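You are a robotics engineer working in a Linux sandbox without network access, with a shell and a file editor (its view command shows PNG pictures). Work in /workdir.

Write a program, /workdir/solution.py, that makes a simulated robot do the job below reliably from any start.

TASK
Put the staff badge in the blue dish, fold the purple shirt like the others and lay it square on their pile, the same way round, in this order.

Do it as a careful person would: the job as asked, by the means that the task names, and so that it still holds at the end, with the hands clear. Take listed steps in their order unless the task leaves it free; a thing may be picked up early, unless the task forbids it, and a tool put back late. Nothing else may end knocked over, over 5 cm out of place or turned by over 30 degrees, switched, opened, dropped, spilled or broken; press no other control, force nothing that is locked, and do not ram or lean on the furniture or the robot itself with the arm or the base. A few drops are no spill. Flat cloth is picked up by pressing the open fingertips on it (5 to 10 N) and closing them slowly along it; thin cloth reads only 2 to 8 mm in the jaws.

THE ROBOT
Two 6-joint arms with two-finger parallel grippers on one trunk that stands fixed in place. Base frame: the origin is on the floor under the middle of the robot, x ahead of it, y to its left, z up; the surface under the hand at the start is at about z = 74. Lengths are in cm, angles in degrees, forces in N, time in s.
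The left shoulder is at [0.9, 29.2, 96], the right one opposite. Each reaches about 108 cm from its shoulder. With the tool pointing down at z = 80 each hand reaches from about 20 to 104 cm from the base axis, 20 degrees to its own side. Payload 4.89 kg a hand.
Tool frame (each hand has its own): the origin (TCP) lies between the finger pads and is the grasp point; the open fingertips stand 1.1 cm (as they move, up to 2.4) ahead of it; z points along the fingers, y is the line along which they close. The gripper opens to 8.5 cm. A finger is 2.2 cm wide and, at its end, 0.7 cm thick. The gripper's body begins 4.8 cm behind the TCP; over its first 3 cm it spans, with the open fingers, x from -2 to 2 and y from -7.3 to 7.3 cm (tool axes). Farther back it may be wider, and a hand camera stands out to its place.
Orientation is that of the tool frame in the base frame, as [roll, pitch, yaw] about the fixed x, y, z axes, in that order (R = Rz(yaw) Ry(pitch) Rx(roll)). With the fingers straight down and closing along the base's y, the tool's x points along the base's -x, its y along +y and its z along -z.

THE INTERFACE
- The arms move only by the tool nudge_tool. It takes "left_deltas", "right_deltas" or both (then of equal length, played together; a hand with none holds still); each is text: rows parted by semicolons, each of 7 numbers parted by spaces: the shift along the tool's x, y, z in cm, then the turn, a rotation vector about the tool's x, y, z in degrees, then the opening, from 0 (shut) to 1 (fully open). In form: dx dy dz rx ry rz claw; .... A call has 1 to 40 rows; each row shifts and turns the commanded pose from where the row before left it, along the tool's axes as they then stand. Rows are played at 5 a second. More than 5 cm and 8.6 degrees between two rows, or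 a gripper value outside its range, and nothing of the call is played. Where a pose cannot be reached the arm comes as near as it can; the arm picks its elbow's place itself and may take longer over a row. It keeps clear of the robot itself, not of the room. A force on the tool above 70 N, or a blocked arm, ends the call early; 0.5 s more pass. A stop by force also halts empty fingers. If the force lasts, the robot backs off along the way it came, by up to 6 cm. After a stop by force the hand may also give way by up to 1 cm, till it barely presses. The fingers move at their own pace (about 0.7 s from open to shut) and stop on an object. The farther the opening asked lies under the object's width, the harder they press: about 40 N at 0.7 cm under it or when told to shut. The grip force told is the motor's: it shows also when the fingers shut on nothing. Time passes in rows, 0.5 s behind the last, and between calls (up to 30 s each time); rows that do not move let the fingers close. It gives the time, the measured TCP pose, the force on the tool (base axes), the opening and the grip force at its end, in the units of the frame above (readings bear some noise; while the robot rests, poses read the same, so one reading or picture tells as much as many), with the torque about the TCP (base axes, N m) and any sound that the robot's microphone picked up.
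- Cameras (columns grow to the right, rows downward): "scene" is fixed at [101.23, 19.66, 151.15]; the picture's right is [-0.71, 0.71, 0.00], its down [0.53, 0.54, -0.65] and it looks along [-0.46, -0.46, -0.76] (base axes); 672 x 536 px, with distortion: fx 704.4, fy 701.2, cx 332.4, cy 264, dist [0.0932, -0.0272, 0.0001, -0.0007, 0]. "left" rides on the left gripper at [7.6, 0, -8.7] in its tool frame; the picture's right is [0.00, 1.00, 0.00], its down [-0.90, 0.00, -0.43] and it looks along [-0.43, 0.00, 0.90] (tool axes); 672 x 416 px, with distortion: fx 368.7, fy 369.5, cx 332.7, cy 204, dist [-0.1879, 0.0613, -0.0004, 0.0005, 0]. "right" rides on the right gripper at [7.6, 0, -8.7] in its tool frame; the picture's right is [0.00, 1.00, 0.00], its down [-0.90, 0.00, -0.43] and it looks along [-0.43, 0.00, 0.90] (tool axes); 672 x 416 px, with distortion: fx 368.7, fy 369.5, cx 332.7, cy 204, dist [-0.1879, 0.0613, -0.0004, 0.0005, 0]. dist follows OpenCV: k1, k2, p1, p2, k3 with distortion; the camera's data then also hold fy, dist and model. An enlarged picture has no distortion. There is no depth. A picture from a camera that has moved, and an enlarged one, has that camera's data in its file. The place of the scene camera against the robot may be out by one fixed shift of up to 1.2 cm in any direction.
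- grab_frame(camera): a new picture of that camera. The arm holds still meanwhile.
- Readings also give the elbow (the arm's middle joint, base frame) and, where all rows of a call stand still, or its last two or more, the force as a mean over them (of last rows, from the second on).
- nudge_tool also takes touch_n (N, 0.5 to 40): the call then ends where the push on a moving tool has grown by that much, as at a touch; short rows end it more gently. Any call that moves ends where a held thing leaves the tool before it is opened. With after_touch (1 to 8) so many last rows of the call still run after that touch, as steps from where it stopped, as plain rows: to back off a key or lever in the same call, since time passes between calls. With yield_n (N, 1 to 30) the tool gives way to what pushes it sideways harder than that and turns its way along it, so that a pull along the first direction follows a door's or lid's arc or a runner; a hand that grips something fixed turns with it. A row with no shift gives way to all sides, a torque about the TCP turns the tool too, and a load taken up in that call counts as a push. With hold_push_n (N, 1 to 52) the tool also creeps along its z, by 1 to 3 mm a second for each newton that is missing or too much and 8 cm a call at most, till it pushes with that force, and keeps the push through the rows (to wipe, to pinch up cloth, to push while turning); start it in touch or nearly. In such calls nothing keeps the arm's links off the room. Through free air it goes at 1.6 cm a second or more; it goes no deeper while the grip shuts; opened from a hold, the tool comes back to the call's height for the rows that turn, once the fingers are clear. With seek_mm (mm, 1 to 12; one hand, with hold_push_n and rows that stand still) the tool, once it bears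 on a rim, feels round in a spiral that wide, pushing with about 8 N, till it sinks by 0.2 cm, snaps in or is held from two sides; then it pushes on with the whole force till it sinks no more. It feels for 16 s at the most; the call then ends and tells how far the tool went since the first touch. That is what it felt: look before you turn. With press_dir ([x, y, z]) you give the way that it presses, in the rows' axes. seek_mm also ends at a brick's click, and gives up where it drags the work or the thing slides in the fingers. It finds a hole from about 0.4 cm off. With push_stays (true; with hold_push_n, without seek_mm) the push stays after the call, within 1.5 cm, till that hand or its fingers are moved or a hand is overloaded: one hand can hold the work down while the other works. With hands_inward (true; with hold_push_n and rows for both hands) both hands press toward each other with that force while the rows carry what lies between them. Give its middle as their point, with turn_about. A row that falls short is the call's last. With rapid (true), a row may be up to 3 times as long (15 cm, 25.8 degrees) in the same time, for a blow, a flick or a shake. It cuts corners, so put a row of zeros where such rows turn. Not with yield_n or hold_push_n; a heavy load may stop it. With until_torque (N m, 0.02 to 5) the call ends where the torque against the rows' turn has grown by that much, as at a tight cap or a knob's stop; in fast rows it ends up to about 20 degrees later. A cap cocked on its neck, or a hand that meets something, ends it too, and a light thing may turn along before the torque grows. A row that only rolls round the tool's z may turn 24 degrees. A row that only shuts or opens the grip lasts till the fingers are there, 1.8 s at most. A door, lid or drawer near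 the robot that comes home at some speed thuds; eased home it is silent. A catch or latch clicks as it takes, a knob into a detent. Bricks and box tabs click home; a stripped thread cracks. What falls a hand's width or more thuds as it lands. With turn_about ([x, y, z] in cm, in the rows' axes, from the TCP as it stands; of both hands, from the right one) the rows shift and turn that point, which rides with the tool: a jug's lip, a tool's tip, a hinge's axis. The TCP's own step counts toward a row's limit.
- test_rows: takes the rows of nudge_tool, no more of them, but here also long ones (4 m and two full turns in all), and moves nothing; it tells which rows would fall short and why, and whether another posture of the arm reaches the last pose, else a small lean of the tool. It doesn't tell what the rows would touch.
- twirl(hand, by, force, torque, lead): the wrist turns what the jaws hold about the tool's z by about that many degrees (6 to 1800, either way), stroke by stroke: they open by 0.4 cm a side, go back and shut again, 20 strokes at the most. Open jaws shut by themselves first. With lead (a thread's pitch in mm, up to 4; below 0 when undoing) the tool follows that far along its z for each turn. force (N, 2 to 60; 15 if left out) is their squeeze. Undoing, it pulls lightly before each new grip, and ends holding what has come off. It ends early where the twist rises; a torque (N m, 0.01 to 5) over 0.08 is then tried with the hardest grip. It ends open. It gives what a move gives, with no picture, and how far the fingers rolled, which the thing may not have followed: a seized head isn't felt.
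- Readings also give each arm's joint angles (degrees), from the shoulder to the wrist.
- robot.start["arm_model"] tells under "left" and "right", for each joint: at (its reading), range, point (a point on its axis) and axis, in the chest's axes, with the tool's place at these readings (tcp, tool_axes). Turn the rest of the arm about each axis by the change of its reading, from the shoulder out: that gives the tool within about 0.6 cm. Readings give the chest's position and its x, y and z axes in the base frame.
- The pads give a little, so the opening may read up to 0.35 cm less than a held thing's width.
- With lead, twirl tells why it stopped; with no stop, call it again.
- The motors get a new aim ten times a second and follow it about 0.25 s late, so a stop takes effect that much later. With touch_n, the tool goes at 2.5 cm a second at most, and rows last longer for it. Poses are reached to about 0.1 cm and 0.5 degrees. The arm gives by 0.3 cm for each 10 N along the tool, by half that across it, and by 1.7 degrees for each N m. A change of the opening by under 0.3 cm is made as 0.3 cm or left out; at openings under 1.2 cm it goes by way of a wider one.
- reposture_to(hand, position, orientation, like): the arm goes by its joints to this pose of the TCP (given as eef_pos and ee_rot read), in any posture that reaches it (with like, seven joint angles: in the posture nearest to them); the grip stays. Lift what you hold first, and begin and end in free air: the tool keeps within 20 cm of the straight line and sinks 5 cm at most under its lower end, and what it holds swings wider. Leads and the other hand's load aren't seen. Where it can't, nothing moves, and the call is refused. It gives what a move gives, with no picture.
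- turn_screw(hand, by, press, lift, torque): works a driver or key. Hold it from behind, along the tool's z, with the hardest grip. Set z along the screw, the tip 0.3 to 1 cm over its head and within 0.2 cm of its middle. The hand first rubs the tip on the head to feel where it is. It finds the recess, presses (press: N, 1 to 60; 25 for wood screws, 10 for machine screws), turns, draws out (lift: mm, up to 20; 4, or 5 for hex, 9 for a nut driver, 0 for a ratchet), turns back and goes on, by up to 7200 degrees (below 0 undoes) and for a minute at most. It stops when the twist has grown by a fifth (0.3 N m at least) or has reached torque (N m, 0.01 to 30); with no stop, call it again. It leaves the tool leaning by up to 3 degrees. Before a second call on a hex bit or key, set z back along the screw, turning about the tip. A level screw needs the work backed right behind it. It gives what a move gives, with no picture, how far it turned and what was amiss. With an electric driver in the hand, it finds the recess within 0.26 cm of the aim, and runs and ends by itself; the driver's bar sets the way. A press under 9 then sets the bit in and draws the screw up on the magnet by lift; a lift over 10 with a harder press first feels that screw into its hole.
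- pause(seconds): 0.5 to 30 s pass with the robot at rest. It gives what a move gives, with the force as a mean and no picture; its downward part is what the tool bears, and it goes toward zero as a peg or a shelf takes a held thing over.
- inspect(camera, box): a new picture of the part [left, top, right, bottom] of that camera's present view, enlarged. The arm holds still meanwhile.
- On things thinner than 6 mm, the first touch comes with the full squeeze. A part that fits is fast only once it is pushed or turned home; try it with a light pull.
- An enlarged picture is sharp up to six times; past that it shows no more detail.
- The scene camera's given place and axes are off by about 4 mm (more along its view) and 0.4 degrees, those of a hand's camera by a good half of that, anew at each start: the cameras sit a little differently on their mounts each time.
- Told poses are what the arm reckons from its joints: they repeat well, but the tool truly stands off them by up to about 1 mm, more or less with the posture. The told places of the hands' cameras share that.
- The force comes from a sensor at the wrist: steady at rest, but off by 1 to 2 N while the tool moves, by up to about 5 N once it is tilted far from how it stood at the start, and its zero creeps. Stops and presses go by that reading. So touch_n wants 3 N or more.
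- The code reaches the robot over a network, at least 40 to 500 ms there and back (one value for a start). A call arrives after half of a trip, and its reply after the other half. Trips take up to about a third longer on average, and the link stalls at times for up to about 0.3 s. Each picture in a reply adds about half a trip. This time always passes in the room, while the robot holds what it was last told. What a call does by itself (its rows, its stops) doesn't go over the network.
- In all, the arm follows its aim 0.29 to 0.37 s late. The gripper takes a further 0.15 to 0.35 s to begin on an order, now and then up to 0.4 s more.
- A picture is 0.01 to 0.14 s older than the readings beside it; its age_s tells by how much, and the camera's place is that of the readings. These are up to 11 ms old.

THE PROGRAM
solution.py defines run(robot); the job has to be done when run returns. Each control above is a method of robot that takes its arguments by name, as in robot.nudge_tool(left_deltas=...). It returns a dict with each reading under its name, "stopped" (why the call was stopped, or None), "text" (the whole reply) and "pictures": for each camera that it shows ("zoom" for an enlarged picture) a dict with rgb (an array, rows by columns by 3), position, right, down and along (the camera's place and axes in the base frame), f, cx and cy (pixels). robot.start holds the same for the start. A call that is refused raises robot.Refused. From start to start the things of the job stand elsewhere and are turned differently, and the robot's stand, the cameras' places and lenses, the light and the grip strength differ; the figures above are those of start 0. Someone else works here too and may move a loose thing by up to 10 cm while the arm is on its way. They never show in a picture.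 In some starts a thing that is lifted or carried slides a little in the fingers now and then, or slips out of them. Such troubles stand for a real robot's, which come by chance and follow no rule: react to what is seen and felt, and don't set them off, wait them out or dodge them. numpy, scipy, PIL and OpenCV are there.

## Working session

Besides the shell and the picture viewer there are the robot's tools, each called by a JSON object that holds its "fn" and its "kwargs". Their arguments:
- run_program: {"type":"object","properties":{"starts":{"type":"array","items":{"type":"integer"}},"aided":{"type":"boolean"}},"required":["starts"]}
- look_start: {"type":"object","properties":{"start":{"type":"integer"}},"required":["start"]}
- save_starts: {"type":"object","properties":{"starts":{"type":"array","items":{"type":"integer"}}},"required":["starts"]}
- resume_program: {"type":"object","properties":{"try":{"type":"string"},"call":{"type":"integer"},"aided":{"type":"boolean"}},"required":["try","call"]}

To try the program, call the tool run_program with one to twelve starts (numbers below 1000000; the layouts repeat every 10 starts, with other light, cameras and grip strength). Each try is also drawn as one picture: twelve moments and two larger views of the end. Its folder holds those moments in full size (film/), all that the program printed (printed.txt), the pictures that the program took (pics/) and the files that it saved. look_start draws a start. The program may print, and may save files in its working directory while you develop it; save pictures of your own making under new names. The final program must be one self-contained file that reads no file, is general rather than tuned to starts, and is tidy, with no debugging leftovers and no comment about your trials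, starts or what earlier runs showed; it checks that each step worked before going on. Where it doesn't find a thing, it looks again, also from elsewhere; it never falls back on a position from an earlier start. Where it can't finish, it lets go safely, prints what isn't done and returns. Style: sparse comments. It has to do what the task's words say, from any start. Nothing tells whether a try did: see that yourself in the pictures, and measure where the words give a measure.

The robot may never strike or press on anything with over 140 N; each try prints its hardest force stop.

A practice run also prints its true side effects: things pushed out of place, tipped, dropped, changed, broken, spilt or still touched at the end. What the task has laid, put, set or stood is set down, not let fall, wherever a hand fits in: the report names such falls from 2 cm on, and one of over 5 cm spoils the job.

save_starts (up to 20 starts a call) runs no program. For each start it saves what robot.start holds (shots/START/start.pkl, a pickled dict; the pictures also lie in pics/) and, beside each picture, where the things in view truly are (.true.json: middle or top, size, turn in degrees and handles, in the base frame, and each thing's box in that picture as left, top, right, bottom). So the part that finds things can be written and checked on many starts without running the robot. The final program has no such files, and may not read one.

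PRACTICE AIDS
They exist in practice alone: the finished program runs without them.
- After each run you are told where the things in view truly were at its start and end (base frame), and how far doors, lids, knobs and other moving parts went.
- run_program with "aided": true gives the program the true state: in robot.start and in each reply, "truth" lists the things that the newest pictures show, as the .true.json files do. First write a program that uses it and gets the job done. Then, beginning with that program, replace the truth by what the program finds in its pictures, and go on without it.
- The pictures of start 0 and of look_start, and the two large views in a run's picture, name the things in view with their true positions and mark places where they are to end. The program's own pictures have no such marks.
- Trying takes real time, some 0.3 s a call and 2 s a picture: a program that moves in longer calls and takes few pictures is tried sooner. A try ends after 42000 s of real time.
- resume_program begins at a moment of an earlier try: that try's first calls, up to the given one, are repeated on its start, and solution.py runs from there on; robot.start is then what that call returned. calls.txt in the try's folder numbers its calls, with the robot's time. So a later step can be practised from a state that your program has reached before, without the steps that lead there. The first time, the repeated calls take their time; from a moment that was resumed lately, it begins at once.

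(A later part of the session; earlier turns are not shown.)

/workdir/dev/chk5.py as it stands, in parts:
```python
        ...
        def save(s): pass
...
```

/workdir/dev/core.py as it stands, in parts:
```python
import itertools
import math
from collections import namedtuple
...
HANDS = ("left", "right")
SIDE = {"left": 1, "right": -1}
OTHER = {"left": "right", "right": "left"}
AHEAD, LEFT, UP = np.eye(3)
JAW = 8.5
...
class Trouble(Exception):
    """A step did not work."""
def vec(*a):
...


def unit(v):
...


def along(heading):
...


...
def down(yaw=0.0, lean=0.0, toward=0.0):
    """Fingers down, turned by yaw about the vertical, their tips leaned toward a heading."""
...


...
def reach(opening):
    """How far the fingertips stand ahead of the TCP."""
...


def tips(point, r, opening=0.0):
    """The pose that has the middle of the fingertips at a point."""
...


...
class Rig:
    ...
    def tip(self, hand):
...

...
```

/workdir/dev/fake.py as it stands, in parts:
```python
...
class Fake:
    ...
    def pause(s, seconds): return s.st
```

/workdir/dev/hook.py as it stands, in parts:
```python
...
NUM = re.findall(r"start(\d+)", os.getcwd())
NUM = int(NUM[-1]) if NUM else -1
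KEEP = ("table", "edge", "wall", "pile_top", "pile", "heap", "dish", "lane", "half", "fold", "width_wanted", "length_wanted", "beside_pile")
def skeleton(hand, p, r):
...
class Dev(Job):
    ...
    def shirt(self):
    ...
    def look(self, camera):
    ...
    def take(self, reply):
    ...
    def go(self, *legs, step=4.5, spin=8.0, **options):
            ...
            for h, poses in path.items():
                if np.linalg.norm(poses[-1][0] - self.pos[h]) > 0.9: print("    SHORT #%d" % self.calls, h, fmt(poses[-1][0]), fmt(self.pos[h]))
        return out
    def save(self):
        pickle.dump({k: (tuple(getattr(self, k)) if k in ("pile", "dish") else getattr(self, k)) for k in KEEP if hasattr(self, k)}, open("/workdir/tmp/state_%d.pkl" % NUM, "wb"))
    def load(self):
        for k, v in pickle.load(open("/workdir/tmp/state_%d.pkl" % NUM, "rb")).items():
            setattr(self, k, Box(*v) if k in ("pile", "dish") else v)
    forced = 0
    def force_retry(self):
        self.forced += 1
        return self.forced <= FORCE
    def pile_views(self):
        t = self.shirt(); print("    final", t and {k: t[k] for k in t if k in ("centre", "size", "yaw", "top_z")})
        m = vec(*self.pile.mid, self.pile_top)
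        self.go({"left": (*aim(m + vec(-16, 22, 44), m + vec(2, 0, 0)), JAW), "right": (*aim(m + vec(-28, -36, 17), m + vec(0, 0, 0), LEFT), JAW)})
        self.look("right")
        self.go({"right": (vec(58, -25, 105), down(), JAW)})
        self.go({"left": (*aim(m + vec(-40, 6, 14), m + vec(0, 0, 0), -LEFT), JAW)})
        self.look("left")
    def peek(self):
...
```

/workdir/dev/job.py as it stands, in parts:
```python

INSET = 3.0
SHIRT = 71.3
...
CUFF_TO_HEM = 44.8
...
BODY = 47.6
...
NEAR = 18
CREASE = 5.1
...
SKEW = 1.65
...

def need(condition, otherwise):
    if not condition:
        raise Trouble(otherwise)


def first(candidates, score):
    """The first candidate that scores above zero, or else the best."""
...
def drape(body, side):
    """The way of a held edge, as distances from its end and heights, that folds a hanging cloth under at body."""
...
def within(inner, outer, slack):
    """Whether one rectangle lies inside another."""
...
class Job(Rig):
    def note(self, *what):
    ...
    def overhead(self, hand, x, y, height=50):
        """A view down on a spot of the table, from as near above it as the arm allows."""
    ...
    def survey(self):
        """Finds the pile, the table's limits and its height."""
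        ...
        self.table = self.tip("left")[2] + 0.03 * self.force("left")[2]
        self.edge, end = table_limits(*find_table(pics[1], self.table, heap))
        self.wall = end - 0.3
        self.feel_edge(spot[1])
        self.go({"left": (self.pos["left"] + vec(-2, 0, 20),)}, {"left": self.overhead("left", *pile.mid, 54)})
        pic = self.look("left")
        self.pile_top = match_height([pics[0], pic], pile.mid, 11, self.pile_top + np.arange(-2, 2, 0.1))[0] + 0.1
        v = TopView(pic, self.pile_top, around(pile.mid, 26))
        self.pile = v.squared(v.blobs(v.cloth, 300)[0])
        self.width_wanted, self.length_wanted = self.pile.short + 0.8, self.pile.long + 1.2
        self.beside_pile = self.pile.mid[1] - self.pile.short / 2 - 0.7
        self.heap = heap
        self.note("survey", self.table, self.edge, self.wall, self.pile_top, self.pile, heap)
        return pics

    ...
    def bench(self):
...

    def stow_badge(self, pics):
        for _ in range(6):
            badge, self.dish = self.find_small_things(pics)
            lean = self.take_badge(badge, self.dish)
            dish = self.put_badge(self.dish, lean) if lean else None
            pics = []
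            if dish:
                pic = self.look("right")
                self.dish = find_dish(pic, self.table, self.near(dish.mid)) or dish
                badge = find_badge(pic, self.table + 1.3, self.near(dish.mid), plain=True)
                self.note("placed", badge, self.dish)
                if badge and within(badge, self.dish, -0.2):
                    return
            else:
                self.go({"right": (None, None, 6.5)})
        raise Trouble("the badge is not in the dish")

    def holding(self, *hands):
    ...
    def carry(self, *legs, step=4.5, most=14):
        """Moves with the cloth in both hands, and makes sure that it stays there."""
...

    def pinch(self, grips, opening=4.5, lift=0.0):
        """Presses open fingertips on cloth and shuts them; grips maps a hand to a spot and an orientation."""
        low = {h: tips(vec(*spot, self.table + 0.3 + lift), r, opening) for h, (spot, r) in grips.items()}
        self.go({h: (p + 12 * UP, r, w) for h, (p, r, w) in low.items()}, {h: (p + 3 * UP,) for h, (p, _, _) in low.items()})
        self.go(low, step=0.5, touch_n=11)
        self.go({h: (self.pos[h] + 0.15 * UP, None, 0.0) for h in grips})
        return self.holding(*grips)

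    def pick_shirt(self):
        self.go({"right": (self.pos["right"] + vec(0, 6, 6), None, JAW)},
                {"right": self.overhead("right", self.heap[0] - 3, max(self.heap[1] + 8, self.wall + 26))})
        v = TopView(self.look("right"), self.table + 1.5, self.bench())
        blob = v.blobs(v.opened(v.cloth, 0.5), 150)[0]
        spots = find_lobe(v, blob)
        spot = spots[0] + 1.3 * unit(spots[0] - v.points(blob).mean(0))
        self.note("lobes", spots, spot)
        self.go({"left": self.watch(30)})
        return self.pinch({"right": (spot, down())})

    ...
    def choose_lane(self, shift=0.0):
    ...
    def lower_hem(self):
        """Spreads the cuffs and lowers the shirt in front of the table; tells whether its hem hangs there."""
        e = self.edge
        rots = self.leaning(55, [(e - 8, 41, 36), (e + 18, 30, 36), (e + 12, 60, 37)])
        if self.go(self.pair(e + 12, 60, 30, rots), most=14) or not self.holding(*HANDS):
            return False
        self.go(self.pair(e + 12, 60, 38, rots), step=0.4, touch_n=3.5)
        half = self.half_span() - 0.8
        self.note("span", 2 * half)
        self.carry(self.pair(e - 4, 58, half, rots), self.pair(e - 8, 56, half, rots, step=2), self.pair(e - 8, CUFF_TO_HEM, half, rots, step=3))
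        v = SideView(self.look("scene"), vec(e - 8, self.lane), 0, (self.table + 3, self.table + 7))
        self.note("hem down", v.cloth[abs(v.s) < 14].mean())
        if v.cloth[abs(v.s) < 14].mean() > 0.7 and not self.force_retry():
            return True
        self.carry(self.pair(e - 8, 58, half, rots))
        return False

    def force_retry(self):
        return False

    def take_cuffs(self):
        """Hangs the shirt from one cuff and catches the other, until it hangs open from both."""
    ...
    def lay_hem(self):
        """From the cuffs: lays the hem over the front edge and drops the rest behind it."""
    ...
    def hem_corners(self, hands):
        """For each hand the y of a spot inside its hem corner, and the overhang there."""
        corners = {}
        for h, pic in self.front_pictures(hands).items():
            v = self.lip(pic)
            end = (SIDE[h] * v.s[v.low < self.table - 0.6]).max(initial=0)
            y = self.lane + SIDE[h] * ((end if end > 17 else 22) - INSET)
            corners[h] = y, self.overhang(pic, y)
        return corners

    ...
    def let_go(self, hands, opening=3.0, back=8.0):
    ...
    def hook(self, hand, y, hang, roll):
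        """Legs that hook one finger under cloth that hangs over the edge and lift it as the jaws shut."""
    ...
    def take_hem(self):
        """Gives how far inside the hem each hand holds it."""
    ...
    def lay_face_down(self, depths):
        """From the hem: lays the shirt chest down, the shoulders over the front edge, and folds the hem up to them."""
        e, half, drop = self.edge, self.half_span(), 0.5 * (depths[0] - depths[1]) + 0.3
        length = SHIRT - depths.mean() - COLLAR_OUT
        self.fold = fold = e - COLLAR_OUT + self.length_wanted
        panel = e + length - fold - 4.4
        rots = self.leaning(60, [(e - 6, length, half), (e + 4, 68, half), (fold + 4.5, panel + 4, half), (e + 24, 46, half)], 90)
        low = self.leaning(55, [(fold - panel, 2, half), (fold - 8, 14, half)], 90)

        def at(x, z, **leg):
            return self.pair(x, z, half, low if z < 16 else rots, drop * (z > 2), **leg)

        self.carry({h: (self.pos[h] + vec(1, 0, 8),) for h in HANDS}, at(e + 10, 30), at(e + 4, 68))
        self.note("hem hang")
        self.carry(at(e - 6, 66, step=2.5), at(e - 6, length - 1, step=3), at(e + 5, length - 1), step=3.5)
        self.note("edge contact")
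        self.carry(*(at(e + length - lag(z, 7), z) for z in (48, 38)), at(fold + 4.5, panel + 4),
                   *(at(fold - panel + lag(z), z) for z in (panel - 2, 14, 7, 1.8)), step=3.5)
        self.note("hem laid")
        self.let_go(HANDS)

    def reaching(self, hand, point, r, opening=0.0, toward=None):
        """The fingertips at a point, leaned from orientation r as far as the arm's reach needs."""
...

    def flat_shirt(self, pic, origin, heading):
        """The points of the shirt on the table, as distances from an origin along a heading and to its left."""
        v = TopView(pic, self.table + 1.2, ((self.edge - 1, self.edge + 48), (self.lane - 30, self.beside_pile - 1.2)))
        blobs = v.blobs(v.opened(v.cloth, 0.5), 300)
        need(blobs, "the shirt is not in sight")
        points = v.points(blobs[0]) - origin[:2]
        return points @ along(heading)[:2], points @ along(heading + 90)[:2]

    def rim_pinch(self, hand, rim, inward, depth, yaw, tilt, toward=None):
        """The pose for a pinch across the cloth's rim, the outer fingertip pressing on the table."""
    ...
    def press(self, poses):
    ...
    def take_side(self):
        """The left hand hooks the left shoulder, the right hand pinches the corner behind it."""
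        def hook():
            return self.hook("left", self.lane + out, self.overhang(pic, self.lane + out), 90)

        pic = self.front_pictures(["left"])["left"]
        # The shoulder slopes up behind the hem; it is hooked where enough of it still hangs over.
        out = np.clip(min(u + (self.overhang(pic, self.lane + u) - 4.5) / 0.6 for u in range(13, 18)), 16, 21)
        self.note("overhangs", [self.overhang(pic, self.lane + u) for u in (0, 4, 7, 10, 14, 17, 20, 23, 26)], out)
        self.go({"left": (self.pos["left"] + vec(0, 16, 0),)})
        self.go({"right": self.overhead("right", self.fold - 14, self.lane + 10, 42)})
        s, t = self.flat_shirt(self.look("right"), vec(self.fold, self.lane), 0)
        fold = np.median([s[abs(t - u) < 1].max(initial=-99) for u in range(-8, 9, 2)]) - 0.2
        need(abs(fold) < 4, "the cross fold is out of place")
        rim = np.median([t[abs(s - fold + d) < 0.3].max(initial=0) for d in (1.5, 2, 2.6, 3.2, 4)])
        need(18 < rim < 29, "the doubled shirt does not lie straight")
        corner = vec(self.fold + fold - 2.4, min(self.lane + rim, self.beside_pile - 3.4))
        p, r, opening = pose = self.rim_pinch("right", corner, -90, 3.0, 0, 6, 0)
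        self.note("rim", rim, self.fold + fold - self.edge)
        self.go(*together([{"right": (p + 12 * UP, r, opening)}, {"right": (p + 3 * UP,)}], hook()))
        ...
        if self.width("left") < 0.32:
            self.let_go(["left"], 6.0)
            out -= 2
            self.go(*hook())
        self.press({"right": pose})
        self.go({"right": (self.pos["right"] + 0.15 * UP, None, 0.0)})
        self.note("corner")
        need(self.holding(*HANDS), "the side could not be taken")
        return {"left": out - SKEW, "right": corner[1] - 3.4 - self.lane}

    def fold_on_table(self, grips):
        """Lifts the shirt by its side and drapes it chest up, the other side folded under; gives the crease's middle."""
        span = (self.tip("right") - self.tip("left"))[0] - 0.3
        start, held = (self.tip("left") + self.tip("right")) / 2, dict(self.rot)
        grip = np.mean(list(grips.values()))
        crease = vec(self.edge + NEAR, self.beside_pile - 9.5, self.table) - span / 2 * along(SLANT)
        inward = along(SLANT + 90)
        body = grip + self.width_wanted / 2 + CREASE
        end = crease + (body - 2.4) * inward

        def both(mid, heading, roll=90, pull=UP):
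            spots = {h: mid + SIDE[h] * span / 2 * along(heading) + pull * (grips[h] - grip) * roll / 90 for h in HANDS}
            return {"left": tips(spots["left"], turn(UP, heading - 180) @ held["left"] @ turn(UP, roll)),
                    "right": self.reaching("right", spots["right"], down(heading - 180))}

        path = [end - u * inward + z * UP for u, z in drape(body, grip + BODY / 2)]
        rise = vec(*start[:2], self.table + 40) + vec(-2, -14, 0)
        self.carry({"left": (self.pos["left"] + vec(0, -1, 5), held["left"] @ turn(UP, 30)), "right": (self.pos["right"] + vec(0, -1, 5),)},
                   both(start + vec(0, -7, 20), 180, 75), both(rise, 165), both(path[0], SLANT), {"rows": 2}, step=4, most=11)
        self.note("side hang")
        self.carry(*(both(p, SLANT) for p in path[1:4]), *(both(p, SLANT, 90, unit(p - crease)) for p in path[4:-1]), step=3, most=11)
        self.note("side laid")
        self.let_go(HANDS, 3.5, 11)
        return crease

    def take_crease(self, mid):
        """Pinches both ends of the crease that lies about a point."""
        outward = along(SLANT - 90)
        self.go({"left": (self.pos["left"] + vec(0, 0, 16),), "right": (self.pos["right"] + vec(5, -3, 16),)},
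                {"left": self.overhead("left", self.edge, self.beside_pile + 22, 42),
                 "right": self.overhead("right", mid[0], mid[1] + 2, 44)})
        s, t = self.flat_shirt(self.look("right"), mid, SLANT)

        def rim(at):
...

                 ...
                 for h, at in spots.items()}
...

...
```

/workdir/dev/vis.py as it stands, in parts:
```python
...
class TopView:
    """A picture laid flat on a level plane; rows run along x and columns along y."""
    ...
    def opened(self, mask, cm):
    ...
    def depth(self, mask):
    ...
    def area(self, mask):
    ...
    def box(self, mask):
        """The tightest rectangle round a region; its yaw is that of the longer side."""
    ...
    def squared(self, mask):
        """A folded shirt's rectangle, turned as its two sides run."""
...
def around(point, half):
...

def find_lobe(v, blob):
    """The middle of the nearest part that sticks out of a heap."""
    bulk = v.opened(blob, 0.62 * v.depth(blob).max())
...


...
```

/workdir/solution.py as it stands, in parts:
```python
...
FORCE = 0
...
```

```bash
cd /workdir/runs; for n in 60 61 63 65 66 67 68 69 70 72 74 78; do echo "$n: $(grep -E -o "SLOW #[0-9]+ [0-9]+|^#[0-9]+ t[0-9]+ r[0-9]+ (hooked|corner|side hang|side laid|pressed|crease|raised|lifted|swung|draped)" 022_start$n/printed.txt | sed -e 's/ t[0-9]* r/:/' | tr '\n' ' ')"; done; cat ../dev/chk5.py | head -60; sed -n 60,110p 022_start68/calls.txt | cut -c1-120
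```

```text
60: #68:4166 hooked #69:4420 pressed #70:4716 corner #74:5381 side hang #78:6113 side laid #86:6832 pressed SLOW #87 472 #87:7304 crease #88:7477 raised #91:7901 lifted SLOW #93 386 #95:8779 swung #100:9393 draped 
61: #69:3728 hooked #70:3851 pressed #71:3959 corner #75:4469 side hang #79:5153 side laid #87:5864 pressed #88:6064 crease #89:6206 raised #92:6523 lifted #96:7186 swung #101:8255 draped 
63: #68:4331 hooked #69:4527 pressed #70:4699 corner #74:5286 side hang #78:5919 side laid #86:6588 pressed #87:6860 crease #88:7059 raised SLOW #90 374 #91:7594 lifted SLOW #93 375 
65: #68:3583 hooked #69:3740 pressed #70:3865 corner #74:4389 side hang #78:5123 side laid #86:5701 pressed #87:5940 crease #88:6058 raised #91:6355 lifted #95:6900 swung SLOW #97 352 SLOW #99 362 SLOW #100 410 #100:8271 draped 
66: #67:3765 hooked #68:3912 pressed #69:4196 corner SLOW #71 383 #73:5005 side hang #77:5616 side laid #85:6279 pressed #86:6511 crease #87:6600 raised #90:6978 lifted #94:7573 swung #99:8611 draped 
67: #69:3695 hooked #70:3854 pressed #71:3984 corner #75:4621 side hang #79:5306 side laid SLOW #87 342 #87:6046 pressed #88:6240 crease #89:6400 raised #92:6670 lifted #96:7389 swung #101:8477 draped 
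68: #68:3856 hooked #69:3999 pressed #70:4168 corner #74:4855 side hang #78:5626 side laid #86:6335 pressed #87:6561 crease #88:6658 raised #91:7124 lifted #95:7780 swung SLOW #97 375 SLOW #98 426 #100:8986 draped 
69: #83:4365 hooked #84:4581 pressed #85:4788 corner #89:5337 side hang #93:5952 side laid #101:6618 pressed SLOW #102 476 #102:7094 crease #103:7389 raised #106:7803 lifted #110:8626 swung #115:9511 draped 
70: #68:4201 hooked #69:4387 pressed #70:4586 corner SLOW #72 337 #74:5220 side hang #78:5814 side laid #86:6456 pressed #87:6677 crease #88:6865 raised SLOW #90 366 #91:7493 lifted SLOW #94 339 SLOW #95 393 #95:8535 swung #100:9255 draped 
72: #68:3541 hooked #69:3690 pressed #70:3832 corner #74:4365 side hang #78:5057 side laid #86:5534 pressed #87:5756 crease #88:5854 raised #91:6084 lifted #95:6520 swung SLOW #98 443 #100:7694 draped 
74: #80:3741 hooked #81:3866 pressed #82:3992 corner #86:4518 side hang #90:5235 side laid #98:5782 pressed #99:6012 crease #100:6101 raised #103:6372 lifted #107:6894 swung #112:7887 draped 
78: #68:4070 hooked #69:4221 pressed #70:4373 corner #74:5087 side hang #78:5774 side laid #86:6409 pressed #87:6642 crease #88:6876 raised #91:7388 lifted #95:8043 swung SLOW #97 343 #100:9032 draped 
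import sys, glob, numpy as np, io, contextlib
from fake import Fake
G={}; exec(open('/workdir/solution.py').read(),G); globals().update({k:v for k,v in G.items() if k!='load'})
show=[int(a) for a in sys.argv[1:] if a[0]!='-']
for num in (show or list(G['VARIANT'])):
    n=num%10; G['NUM']=num
    f=Fake(n); o=f.off
    class T(Dev):
        check=True
        def survey(s):
            s.table=74; s.edge=59.9+o[0]; s.wall=-58.5+o[1]; s.pile_top=77.2; s.pile=Box(vec(78.95,28.9)+o,35.1,27.25,1.4,.9); s.heap=vec(84.8,-19.6)+o
            s.width_wanted, s.length_wanted = s.pile.short + .8, s.pile.long + 1.2
            s.beside_pile = s.pile.mid[1] - s.pile.short / 2 - 0.7
            s.go({h:s.lookout(h) for h in HANDS}); f.floor=3.4; return [1]
        def pick_shirt(s):
            f.floor=.3
            s.go({"right": (s.pos["right"] + vec(0, 6, 6),)},{"right": s.overhead("right", s.heap[0] - 3, max(s.heap[1] + 8, s.wall + 26))})
            s.go({"left": s.watch(30)})
            return s.pinch({"right": (vec(77.5,-9.5)+o, down())})
        def hem_corners(s,hands):
            Dev.hem_corners(s,hands); s.k=getattr(s,'k',0)+1
            return {h:(s.lane+SIDE[h]*20,4.5 if s.k>1 else 7.5) for h in hands}
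        def save(s): pass
        def flat_shirt(s,pic,origin,heading):
            if heading==0: S,T=np.meshgrid(np.arange(-26,.3,.25),np.arange(-24,24.3,.25))
            else: S,T=np.meshgrid(np.arange(-14.4,21,.25),np.arange(0,30,.25))
            return S.ravel(),T.ravel()
        def overhang(s,pic,y): return max(4,7.3-0.6*(y-s.lane-14))
        def note(s,*a):
            Dev.note(s,*a); print('      q', *(fmt(posture(h,s.pos[h],s.rot[h])[0]) +' z'+fmt(s.rot[h][:,2]*10)+' y'+fmt(s.rot[h][:,1]*10) for h in HANDS))
    b,d=f.things['staff badge'],f.things['dish']
    B=Box(vec(*b['centre'][:2]),5.6,3.4,b['yaw'],1); D=Box(vec(*d['top'][:2]),12,9,(d['yaw']+180)%180-90,1)
    def fb(pic,z,box,plain=False):
        if abs(z-75.3)<.01: return B._replace(mid=D.mid,yaw=D.yaw+90)
        return B if z<76 else None
    G['find_badge']=fb; G['find_dish']=lambda *a:D
    G['hanging_ends']=lambda *a:[End(vec(64,-15,100),5,-80),End(vec(74,-4,107),5,(-68,-92)[n%2])]
    class SV(SideView):
        def __init__(s,pic,spot,heading=None,heights=(60,175)):
            SideView.__init__(s,pic,spot,heading,heights)
            if heights[1]-heights[0]<5: s.cloth[:]=True
    G['SideView']=SV
    G['Dev']=T
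    buf=io.StringIO()
    with contextlib.redirect_stdout(buf): G['run'](f)
    L=buf.getvalue().split('\n')
    print(num,round(f.t),); print('\n'.join(l for l in L if 'WARN' in l or 'TROUBLE' in l))
    if show: print('\n'.join(l[:170] for l in L[-44:]))
60 118.2 s grab_frame
61 120.2 s nudge_tool
62 121.9 s nudge_tool
63 122.0 s grab_frame
64 123.5 s nudge_tool
65 127.1 s nudge_tool
66 127.1 s grab_frame
67 132.8 s nudge_tool
68 137.8 s nudge_tool
69 139.9 s nudge_tool
70 141.8 s nudge_tool
71 141.8 s grab_frame
72 144.2 s nudge_tool
73 146.5 s nudge_tool
74 148.9 s nudge_tool
75 149.0 s grab_frame
76 152.7 s nudge_tool
77 156.3 s nudge_tool
78 159.0 s nudge_tool
79 159.1 s grab_frame
80 161.3 s nudge_tool
81 166.1 s nudge_tool
82 166.2 s grab_frame
83 166.3 s grab_frame
84 171.8 s nudge_tool
85 174.3 s nudge_tool
86 177.3 s nudge_tool
87 179.6 s nudge_tool
88 180.8 s nudge_tool
89 180.8 s grab_frame
90 182.8 s nudge_tool
91 184.7 s nudge_tool
92 184.8 s grab_frame
93 187.1 s nudge_tool
94 189.2 s nudge_tool
95 191.4 s nudge_tool
96 191.4 s grab_frame
97 194.9 s nudge_tool
98 198.3 s nudge_tool
99 200.8 s nudge_tool
100 203.1 s nudge_tool
101 205.7 s nudge_tool
102 207.2 s nudge_tool
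103 210.4 s nudge_tool
104 210.4 s grab_frame
105 214.2 s nudge_tool
106 214.3 s grab_frame
107 218.1 s nudge_tool
108 222.2 s nudge_tool
109 222.2 s grab_frame
```

```bash
cd /workdir/dev; cp job.py job_v022.py; cp core.py core_v022.py; cp vis.py vis_v022.py; cp hook.py hook_v022.py; cp x1.py x1_v022.py
python3 - <<'EOF'
import re
s=open('job.py').read()
def rep(a,b,cnt=1):
    global s
    assert s.count(a)==cnt,(a,s.count(a))
    s=s.replace(a,b)

rep(s[s.index("INSET = 3.0"):s.index("def need(")], '''SHIRT_LENGTH, SHIRT_WIDTH, CUFF_TO_HEM = 71.3, 47.6, 44.8
COLLAR_OUT = 10.6  # how far the collar hangs over the table's edge for the cross fold
HANG_AXIS = vec(66, -7)  # where the shirt is held up in the air
SLANT = 120  # the heading of the first side fold, which both arms can reach
GRIP_DEPTH, GRIP_SPAN = 4.2, 25.3  # the two pinches on that fold


''')
rep("(end if end > 17 else 22) - INSET)", "(end if end > 17 else 22) - 3)")
rep("length = SHIRT - depths", "length = SHIRT_LENGTH - depths")
rep(" and not self.force_retry():", ":")
rep('''    def force_retry(self):
        return False

''','')

# survey
rep('''        self.pile = v.squared(v.blobs(v.cloth, 300)[0])
''','''        blobs = v.blobs(v.cloth, 300)
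        need(blobs, "the pile is not in sight")
        self.pile, self.pile_print = v.squared(blobs[0]), find_print(v, blobs[0])
''')
rep('self.pile_top, self.pile, heap)\n        return pics', 'self.pile_top, self.pile, self.pile_print, heap)\n        return pics')
rep('''    def stow_badge(self, pics):
        for _ in range(6):''','''    def release_badge(self):
        if self.asked["right"] < 1 and 2.2 < self.width("right") < 4.2:
            self.go({"right": (self.pos["right"] - 25 * UP,)}, step=0.7, touch_n=5)
        self.go({"right": (None, None, 6.5)})

    def stow_badge(self):
        pics = self.survey()
        for _ in range(6):''')
rep('''            else:
                self.go({"right": (None, None, 6.5)})
        raise Trouble("the badge is not in the dish")''','''            else:
                self.release_badge()
        raise Trouble("the badge would not stay in the dish")''')

# seeing the cloth
rep('''    def pick_shirt(self):
''','''    def see_cloth(self, hand, z, box):
        """A view from above and the largest piece of cloth in it; looks from elsewhere if there is none."""
        for shift in (None, vec(-4, 0, 6), vec(0, -SIDE[hand] * 8, 0)):
            if shift is not None:
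                self.go({hand: (self.pos[hand] + shift,)})
            v = TopView(self.look(hand), z, box)
            blobs = v.blobs(v.opened(v.cloth, 0.5), 150)
            if blobs:
                return v, blobs[0]
        raise Trouble("the shirt is not in sight")

    def pick_shirt(self):
''')
rep('''        v = TopView(self.look("right"), self.table + 1.5, self.bench())
        blob = v.blobs(v.opened(v.cloth, 0.5), 150)[0]
        spots = find_lobe(v, blob)
''','''        v, blob = self.see_cloth("right", self.table + 1.5, self.bench())
        spots = find_lobes(v, blob)
        if not spots:
            return False
''')
rep('''    def flat_shirt(self, pic, origin, heading):''','''    def flat_shirt(self, origin, heading):''')
rep('''        v = TopView(pic, self.table + 1.2, ((self.edge - 1, self.edge + 48), (self.lane - 30, self.beside_pile - 1.2)))
        blobs = v.blobs(v.opened(v.cloth, 0.5), 300)
        need(blobs, "the shirt is not in sight")
        points = v.points(blobs[0]) - origin[:2]
''','''        box = (self.edge - 1, self.edge + 48), (self.lane - 30, self.beside_pile - 1.2)
        v, blob = self.see_cloth("right", self.table + 1.2, box)
        points = v.points(blob) - origin[:2]
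''')
rep('self.flat_shirt(self.look("right"), vec(self.fold, self.lane), 0)','self.flat_shirt(vec(self.fold, self.lane), 0)')
rep('self.flat_shirt(self.look("right"), mid, SLANT)','self.flat_shirt(mid, SLANT)')
rep('def pinch(self, grips, opening=4.5, lift=0.0):','def pinch(self, grips, opening=4.5):')
rep('self.table + 0.3 + lift','self.table + 0.3')

# first side fold
rep('out - SKEW','out - 1.65')
rep('self.edge + NEAR','self.edge + 18')
rep('self.width_wanted / 2 + CREASE','self.width_wanted / 2 + 4.4')
rep('grip + BODY / 2','grip + SHIRT_WIDTH / 2')
rep('step=4, most=11)','step=4, most=6)')
rep('step=3, most=11)','step=3, most=8)')

s=s[:s.index("    def take_crease(self, mid):")]+'''    def sweep(self, hands, inward):
        """Shuts the jaws while each hand follows its outer finger, so that the inner one keeps all the layers pinned."""
        for rest in (0.5, 0.0):
            self.go({h: (self.pos[h] + 0.08 * UP + self.asked[h] * (1 - rest) / 2 * inward, None, self.asked[h] * rest)
                     for h in hands} | {"rows": 3})
        self.take(self.robot.pause(seconds=0.5))

    def take_crease(self, mid):
        """Pinches both ends of the crease that lies about a point; gives how deep each hand holds it."""
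        inward = along(SLANT + 90)
        self.go({"left": (self.pos["left"] + vec(0, 0, 16),), "right": (self.pos["right"] + vec(5, -3, 16),)},
                {"left": self.overhead("left", self.edge, self.beside_pile + 22, 42),
                 "right": self.overhead("right", mid[0], mid[1] + 2, 44)})
        s, t = self.flat_shirt(mid, SLANT)

        def rim(at):
            return np.median([t[abs(s - at - d) < 0.3].min(initial=99) for d in (-1, -0.5, 0, 0.5, 1)])

        fold = np.median([s[abs(t - rim(-6) - d) < 0.4].min(initial=99) for d in range(3, 9)])
        spots = {"right": fold + 2.4, "left": fold + 2.4 + GRIP_SPAN}
        self.note("laid", fold, [rim(fold + d) for d in (2.4, 8, 14, 20, 26, 30, 33)], [s[abs(t - rim(10) - d) < 0.5].max(initial=0) - fold for d in (1, 3, 5, 7, 9, 14, 21)])
        self.note("cross", [s[abs(t - rim(-6) - d) < 0.4].min(initial=99) for d in (3, 6, 10, 14, 18, 22)])
        need(all(abs(rim(at)) < 7 for at in spots.values()), "the side fold is out of place")
        # Where the crease bulges out, its inner layers lie farther in.
        depths = {h: np.clip(rim(spots["right"]) - rim(at) + 1.8, GRIP_DEPTH, 6) for h, at in spots.items()}
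        thin = HANDS
        for again in (False, True):
            if again:
                self.go({h: (self.pos[h] + 0.8 * UP,) for h in thin},
                        {h: (self.pos[h] + 0.8 * UP - 3 * inward, None, 6.0) for h in thin} | {"rows": 4})
                depths.update({h: depths[h] + 1.3 for h in thin})
            poses = {h: self.rim_pinch(h, mid + spots[h] * along(SLANT) + rim(spots[h]) * inward, SLANT + 90, depths[h], SLANT, 8)
                     for h in thin}
            self.go({h: (p + vec(0, 0, 6) if again else p + vec(-3, 0, 14), r, w) for h, (p, r, w) in poses.items()},
                    {h: (p + 4 * UP,) for h, (p, _, _) in poses.items()})
            self.press(poses)
            self.sweep(thin, inward)
            self.note("crease", depths)
            thin = [h for h in thin if self.width(h) < 0.52]
            if not thin:
                break
        need(self.holding(*HANDS), "the crease could not be taken")
        return depths

    def fold_on_pile(self, depths):
        """Swings the shirt round by its crease and drapes it on the pile, which makes the second side fold."""
        pile, width, held = self.pile, self.width_wanted, GRIP_DEPTH - 0.3
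        span = (self.tip("left") - self.tip("right")) @ along(SLANT) - 0.5
        start, inward, back = (self.tip("left") + self.tip("right")) / 2, along(pile.yaw + 90), along(SLANT + 90)
        end = vec(*pile.mid, self.pile_top) + (span / 2 + 2.5 - pile.long / 2) * along(pile.yaw) - (width / 2 - held) * inward
        body = width - held + 0.9

        def both(mid, heading, *tilts, slack=-UP):
            spots = {h: mid + SIDE[h] * span / 2 * along(heading) + 0.6 * (depths[h] - GRIP_DEPTH) * slack for h in HANDS}
            return {h: self.reaching(h, spots[h], down(heading, tilt, heading + 90)) for h, tilt in zip(HANDS, tilts)}

        # The flap lands a little toward the collar, which keeps it off the pile's front edge.
        path = [(end + u * inward + z * UP + 1.6 * min(1, (z - 2) / 22) * along(pile.yaw), unit(max(0, body - z) * inward - z * UP))
                for u, z in drape(body, (width + SHIRT_WIDTH) / 2 - held - 1.7)]
        tilts = [(-10, 40), (-10, 45), (-5, 45), (5, 45), (15, 50), (25, 55), (30, 55)]
        rise = start + 14 * back + 36 * UP
        top = vec(*rise[:2], path[0][0][2])
        self.carry({h: (self.pos[h] + 2 * back + 6 * UP,) for h in HANDS}, step=3.5)
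        self.note("raised")
        self.carry(both(start + 8 * back + 20 * UP, SLANT, 0, 0), both(rise, SLANT - 10, 0, 5), step=3.5, most=5)
        self.note("lifted")
        self.carry(*(both(top + (path[0][0] - top) * f ** 2, SLANT + f * (pile.yaw - SLANT), -10 * f, 35 * f)
                     for f in (0.3, 0.55, 0.8, 1)), {"rows": 2}, step=4, most=5)
        self.note("swung")
        self.carry(*(both(p, pile.yaw, *tilt, slack=slack) for (p, slack), tilt in zip(path[1:], tilts)), step=2.5, most=5)
        self.note("draped")
        self.leave_pile(inward)

    def leave_pile(self, inward):
        p, r = dict(self.pos), dict(self.rot)

        def away(back, aside, up):
            return {h: self.reaching(h, p[h] + (reach(2.6) - back) * r[h][:, 2] - aside * inward + up * UP, r[h], 2.6) for h in HANDS}

        self.go({h: (p[h] + 0.6 * UP, None, 2.6) for h in HANDS}, {"rows": 2},
                away(1, 1, 0.6) | {"rows": 3}, away(2.5, 4, 0) | {"rows": 3}, most=5)
        self.go(away(3, 7, 12))

    def check_pile(self):
        self.go({"right": tips(vec(self.edge - 2, self.lane - 10, self.table + 30), down(), JAW),
                 "left": self.overhead("left", *self.pile.mid, 52)})
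        v, blob = self.see_cloth("left", self.pile_top + 2, around(self.pile.mid, 26))
        self.note("top", v.box(blob), v.squared(blob), self.pile, find_print(v, blob), self.pile_print)
        need(within(v.box(blob), self.pile, 2.8), "it does not lie square on the pile")
        need(np.linalg.norm(find_print(v, blob) - self.pile_print) < 5, "it does not lie the same way round")

    def fold_shirt(self):
        self.choose_lane(2.5)
        self.take_cuffs()
        self.lay_hem()
        self.choose_lane()
        self.lay_face_down(self.take_hem())
        self.crease = self.fold_on_table(self.take_side())

    def stack_shirt(self):
        self.fold_on_pile(self.take_crease(self.crease))
        self.check_pile()

    def set_down(self):
        """Lowers what the hands still hold onto the table, lets go and draws back."""
        high = [h for h in HANDS if self.holding(h) and self.tip(h)[2] > self.table + 10]
        if high:
            spots = {h: vec(self.edge + 20, self.lane + SIDE[h] * 13, self.table) for h in high}
            self.go(*({h: self.reaching(h, p + z * UP, down()) for h, p in spots.items()} for z in (35, 8)), most=6)
        self.release_badge()
        self.let_go(HANDS, 6.0)
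        self.go({h: (self.pos[h] + UP * max(0, self.robot.start[h + "_eef_pos"][2] - self.pos[h][2]),) for h in HANDS})


def run(robot):
    job = Job(robot)
    steps = {"putting the badge in the dish": job.stow_badge, "folding the shirt": job.fold_shirt,
             "laying it on the pile": job.stack_shirt}
    for i, step in enumerate(steps.values()):
        try:
            step()
        except (Trouble, robot.Refused, IndexError, ValueError) as trouble:
            print("Not done: %s (%s)." % ("; ".join(list(steps)[i:]), trouble))
            with contextlib.suppress(robot.Refused):
                job.set_down()
            return
    print("Done.")
'''
open('job.py','w').write(s)

s=open('core.py').read()
rep('import itertools\n','import contextlib\nimport itertools\n')
rep('OTHER = {"left": "right", "right": "left"}\n','')
open('core.py','w').write(s)

s=open('vis.py').read()
rep('''def find_lobe(v, blob):
    """The middle of the nearest part that sticks out of a heap."""''','''def find_print(v, blob):
    """The middle of the lettering on a shirt, or far away if it shows none."""
    marks = (v.depth(blob) > 2) & (v.light > np.median(v.light[blob]) + 0.35)
    return np.median(v.points(marks), 0) if v.area(marks) > 4 else vec(0, 0)


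def find_lobes(v, blob):
    """The middles of the parts that stick out of a heap, the nearest first."""''')
open('vis.py','w').write(s)
EOF
grep -n "OTHER\|INSET\|SKEW\|NEAR\|BODY\|CREASE\|\bSPAN\|\bDEPTH\|TILT\|LEAVE\|SHEAR\|PIN\b" core.py vis.py job.py; cat fake.py; sed -n '/def lip/,/def hem_corners/p' job.py; cat cam.py | head -30
```

```text
vis.py:52:        c = cv2.remap(colours(pic), uv[..., 0], uv[..., 1], cv2.INTER_LINEAR)
vis.py:215:        c = cv2.remap(colours(pic), uv[..., 0], uv[..., 1], cv2.INTER_LINEAR)
"""Kinematic stand-in: checks rows, reach and time, with vision replaced by known numbers."""
import sys, pickle, json, runpy, numpy as np
from scipy.spatial.transform import Rotation
class Fake:
    class Refused(Exception): pass
    def __init__(s, n):
        s.start = pickle.load(open(f"/workdir/shots/{n}/start.pkl", "rb"))
        s.things = {}
        for c in ("scene", "left", "right"):
            for t in json.load(open(f"/workdir/shots/{n}/pics/000_{c}.true.json"))["things"]: s.things.setdefault(t["name"], t)
        s.off = np.array(s.things['purple work shirt']['centre'][:2]) - (84.8, -19.8)
        s.st = dict(s.start); s.t = 0; s.floor = 0.3
    def nudge_tool(s, **kw):
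        st = dict(s.st); n = 0; st["stopped"] = None
        for h in ("left", "right"):
            if h + "_deltas" in kw:
                p = np.array(st[h + "_eef_pos"]); r = Rotation.from_euler("xyz", st[h + "_ee_rot"], degrees=True).as_matrix()
                rows = kw[h + "_deltas"].split(";"); n = len(rows); assert n <= 40
                k = 3 if kw.get("rapid") else 1
                for row in rows:
                    v = np.array(row.split(), float)
                    assert np.linalg.norm(v[:3]) <= 5 * k and (np.linalg.norm(v[3:6]) <= 8.6 * k) and 0 <= v[6] <= 1, row
                    p = p + r @ v[:3]; r = r @ Rotation.from_rotvec(v[3:6], degrees=True).as_matrix()
                st[h + "_eef_pos"] = list(p); st[h + "_ee_rot"] = list(Rotation.from_matrix(r).as_euler("xyz", degrees=True)); st[h + "_grip_width"] = max(s.floor, v[6] * 8.5)
        s.t += n * 0.2 + 0.9; st["t"] = s.t; s.st = st
        return st
    def grab_frame(s, camera): return s.start
    def pause(s, seconds): return s.st
    def lip(self, pic):
        return SideView(pic, vec(self.edge - 1.5, self.lane), 0, (self.table - 25, self.table))

    def overhang(self, pic, y):
        """How much cloth hangs over the front edge at y; below zero where it ends short of the edge."""
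        v = self.lip(pic)
        hang = self.table + 0.6 - np.median(v.low[abs(self.lane + v.s - y) < 1.2])
        if hang < 1.0:
            top = TopView(pic, self.table, ((self.edge - 2, self.edge + 12), (y - 1, y + 1)))
            hang = self.edge - top.x[top.cloth].min(initial=self.edge + 12)
        return hang

    def hem_corners(self, hands):
import json, cv2, numpy as np
def load(p):
    p=p[:-4] if p.endswith('.png') else p
    d=json.load(open(p+'.json'))
    d={k:(np.array(v,float) if isinstance(v,list) else v) for k,v in d.items()}
    d['rgb']=cv2.imread(p+'.png')[:,:,::-1].copy()
    return d
def project(pic,P):
    d=np.asarray(P,float)-pic['position']
    z=d@pic['along']; zz=np.maximum(z,1e-3)
    x=d@pic['right']/zz; y=d@pic['down']/zz
    r2=x*x+y*y
    ok=(z>0.5)&(r2<1.9)
    if 'dist' in pic:
        k1,k2,p1,p2,k3=pic['dist']
        f=1+k1*r2+k2*r2*r2+k3*r2**3
        x,y=x*f+2*p1*x*y+p2*(r2+2*x*x), y*f+p1*(r2+2*y*y)+2*p2*x*y
    u=pic['f']*x+pic['cx']; v=pic.get('fy',pic['f'])*y+pic['cy']
    return np.stack([np.where(ok,u,-1e3),np.where(ok,v,-1e3)],-1)
def ortho(pic,z=74.0,x0=45,x1=145,y0=-80,y1=80,s=6,grid=True):
    xs=x1-(np.arange(int((x1-x0)*s))+.5)/s; ys=y1-(np.arange(int((y1-y0)*s))+.5)/s
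    P=np.stack(np.broadcast_arrays(xs[:,None],ys[None,:],z),-1)
    uv=project(pic,P).astype(np.float32)
    im=cv2.remap(pic['rgb'],uv[...,0],uv[...,1],cv2.INTER_LINEAR)
    if grid:
        for x in range(int(np.ceil(x0/10))*10,int(x1)+1,10):
            r=int((x1-x)*s); im[r:r+1,::3]=(255,255,255); cv2.putText(im,str(x),(2,r-2),0,.4,(255,255,0),1)
        for y in range(int(np.ceil(y0/10))*10,int(y1)+1,10):
            c=int((y1-y)*s); im[::3,c:c+1]=(255,255,255); cv2.putText(im,str(y),(c+2,12),0,.4,(255,255,0),1)
    return im
```

```bash
cd /workdir/dev; python3 - <<'EOF'
s=open('vis.py').read()
def rep(a,b,cnt=1):
    global s
    assert s.count(a)==cnt,(a,s.count(a))
    s=s.replace(a,b)
rep('"""The middle of the lettering on a shirt, or far away if it shows none."""','"""The middle of the lettering on a shirt, if it shows any."""')
rep('> 4 else vec(0, 0)','> 4 else None')
open('vis.py','w').write(s)
s=open('job.py').read()
rep('''        need(np.linalg.norm(find_print(v, blob) - self.pile_print) < 5, "it does not lie the same way round")
''','''        if self.pile_print is not None:
            mark = find_print(v, blob)
            need(mark is not None and np.linalg.norm(mark - self.pile_print) < 5, "it does not lie the same way round")
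''')
open('job.py','w').write(s)
s=open('hook.py').read()
rep('''    forced = 0
    def force_retry(self):
        self.forced += 1
        return self.forced <= FORCE
''','')
rep('"beside_pile")','"beside_pile", "pile_print", "crease")')
open('hook.py','w').write(s)
EOF
cat > x1.py <<'EOF'


THIN = dict(left=0.52, right=0.52)
def run(robot):
    globals().update(VARIANT.get(NUM, {}))
    print("variant", VARIANT.get(NUM))
    j = Dev(robot)
    j.snap = ("corner", "laid", "raised")
    try:
        j.stow_badge(); j.fold_shirt(); j.save()
        try: j.stack_shirt()
        except Trouble as t: print("CHECK", t)
        j.pile_views()
    except Trouble as t:
        print("TROUBLE", t); j.look("scene"); j.shirt()
    j.note("end")

L = dict(THIN=dict(left=2, right=0.52)); LR = dict(THIN=dict(left=2, right=2))
VARIANT = {80: {}, 81: L, 82: {}, 83: {}, 84: {}, 85: {}, 86: {}, 87: L, 88: {}, 89: {}, 93: {}, 96: LR}
EOF
cat > build.sh <<'EOF'
#!/bin/bash
# build.sh dev | final
cd /workdir/dev
if [ "$1" = dev ]; then cat core.py vis.py job.py hook.py x1.py | sed -e 's/self.width(h) < 0.52/self.width(h) < THIN[h]/' > ../solution.py
else python3 final.py; fi
python3 -m py_compile ../solution.py && wc -l ../solution.py
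EOF
chmod +x build.sh; ./build.sh dev
sed -i -e 's/def flat_shirt(s,pic,origin,heading)/def flat_shirt(s,origin,heading)/' -e 's/        def save(s): pass/        def save(s): pass\n        def see_cloth(s,*a): raise Trouble("nothing")/' -e "s/n=num%10; G\['NUM'\]=num/n=num%10; G['NUM']=num; G['THIN']=dict(left=.2,right=.2)/" chk5.py
python3 chk5.py 2>&1 | cut -c1-170 | grep -v -E "#(33|36|39|48|59) "
cat > tp.py <<'EOF'
import glob, numpy as np
from cam import load as ld
G={}; exec(open('/workdir/solution.py').read(),G); globals().update({k:v for k,v in G.items() if k!='load'})
OFF={0:(0,0),1:(0,0),5:(0,0),2:(5,-5),7:(5,-5),3:(5,-15),4:(0,-10),6:(0,-10),8:(0,-10),9:(0,-10)}
for d in sorted(glob.glob('../runs/022_start*')):
    n=int(d.split('start')[-1]); o=vec(*OFF[n%10])
    fs=sorted(glob.glob(d+'/pics/*_left.png')); out=[]
    for f,z in ((fs[2],77.4),(fs[-2],79.4)):
        p=ld(f); p['on_hand']=True
        v=TopView(p,z,around(vec(79,28.9)+o,26)); b=v.blobs(v.opened(v.cloth,.5),150)
        if b:
            m=find_print(v,b[0]); out.append((None if m is None else m-o, v.area((v.depth(b[0]) > 2) & (v.light > np.median(v.light[b[0]]) + 0.35))))
    print(n,out)
EOF
python3 tp.py
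```

```text
1232 ../solution.py
80 231

81 244

82 230

83 233
    WARN #106 near row 2/3 (2.1 w2 jaw)
84 232

85 232

86 231
    WARN #58 right row 5/6 m -1.5 (51.0 -44.4 81.8) (-37.5 50.7 156.8 256.0 60.1 -113.8) spare 64.9 right -62.0
87 243

88 232
    WARN #58 right row 5/6 m -1.5 (51.0 -44.4 81.8) (-37.5 50.7 156.8 256.0 60.1 -113.8) spare 64.9 right -62.0
89 234

93 233
    WARN #106 near row 2/3 (2.1 w2 jaw)
96 241
    WARN #58 right row 5/6 m -1.5 (51.0 -44.4 81.8) (-37.5 50.7 156.8 256.0 60.1 -113.8) spare 64.9 right -62.0
60 [(array([74.8, 29.4]), np.float64(36.6875)), (array([74.5, 29.4]), np.float64(33.0))]
61 [(array([75.5, 29.6]), np.float64(35.375)), (array([77.2, 30.9]), np.float64(32.5625))]
63 [(array([74.8, 27.4]), np.float64(35.75)), (None, np.float64(0.0))]
65 [(array([75. , 29.9]), np.float64(35.1875)), (array([76.5, 29.9]), np.float64(29.1875))]
66 [(array([75. , 27.6]), np.float64(33.75)), (array([73.5, 32.1]), np.float64(12.75))]
67 [(array([74.8, 28.9]), np.float64(33.625)), (array([75.8, 27.6]), np.float64(20.125))]
68 [(array([75. , 27.4]), np.float64(34.8125)), (array([74.9, 29.5]), np.float64(31.5))]
69 [(array([75.5, 28.1]), np.float64(33.625)), (array([75.2, 28.1]), np.float64(27.5625))]
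70 [(array([75.2, 29.4]), np.float64(34.8125)), (array([74.8, 26.6]), np.float64(29.8125))]
72 [(array([74.5, 28.9]), np.float64(33.625)), (array([74. , 31.4]), np.float64(28.5625))]
74 [(array([75. , 27.9]), np.float64(34.875)), (array([75.5, 27.9]), np.float64(31.25))]
78 [(array([75. , 27.6]), np.float64(33.5625)), (array([75. , 28.6]), np.float64(30.3125))]
```

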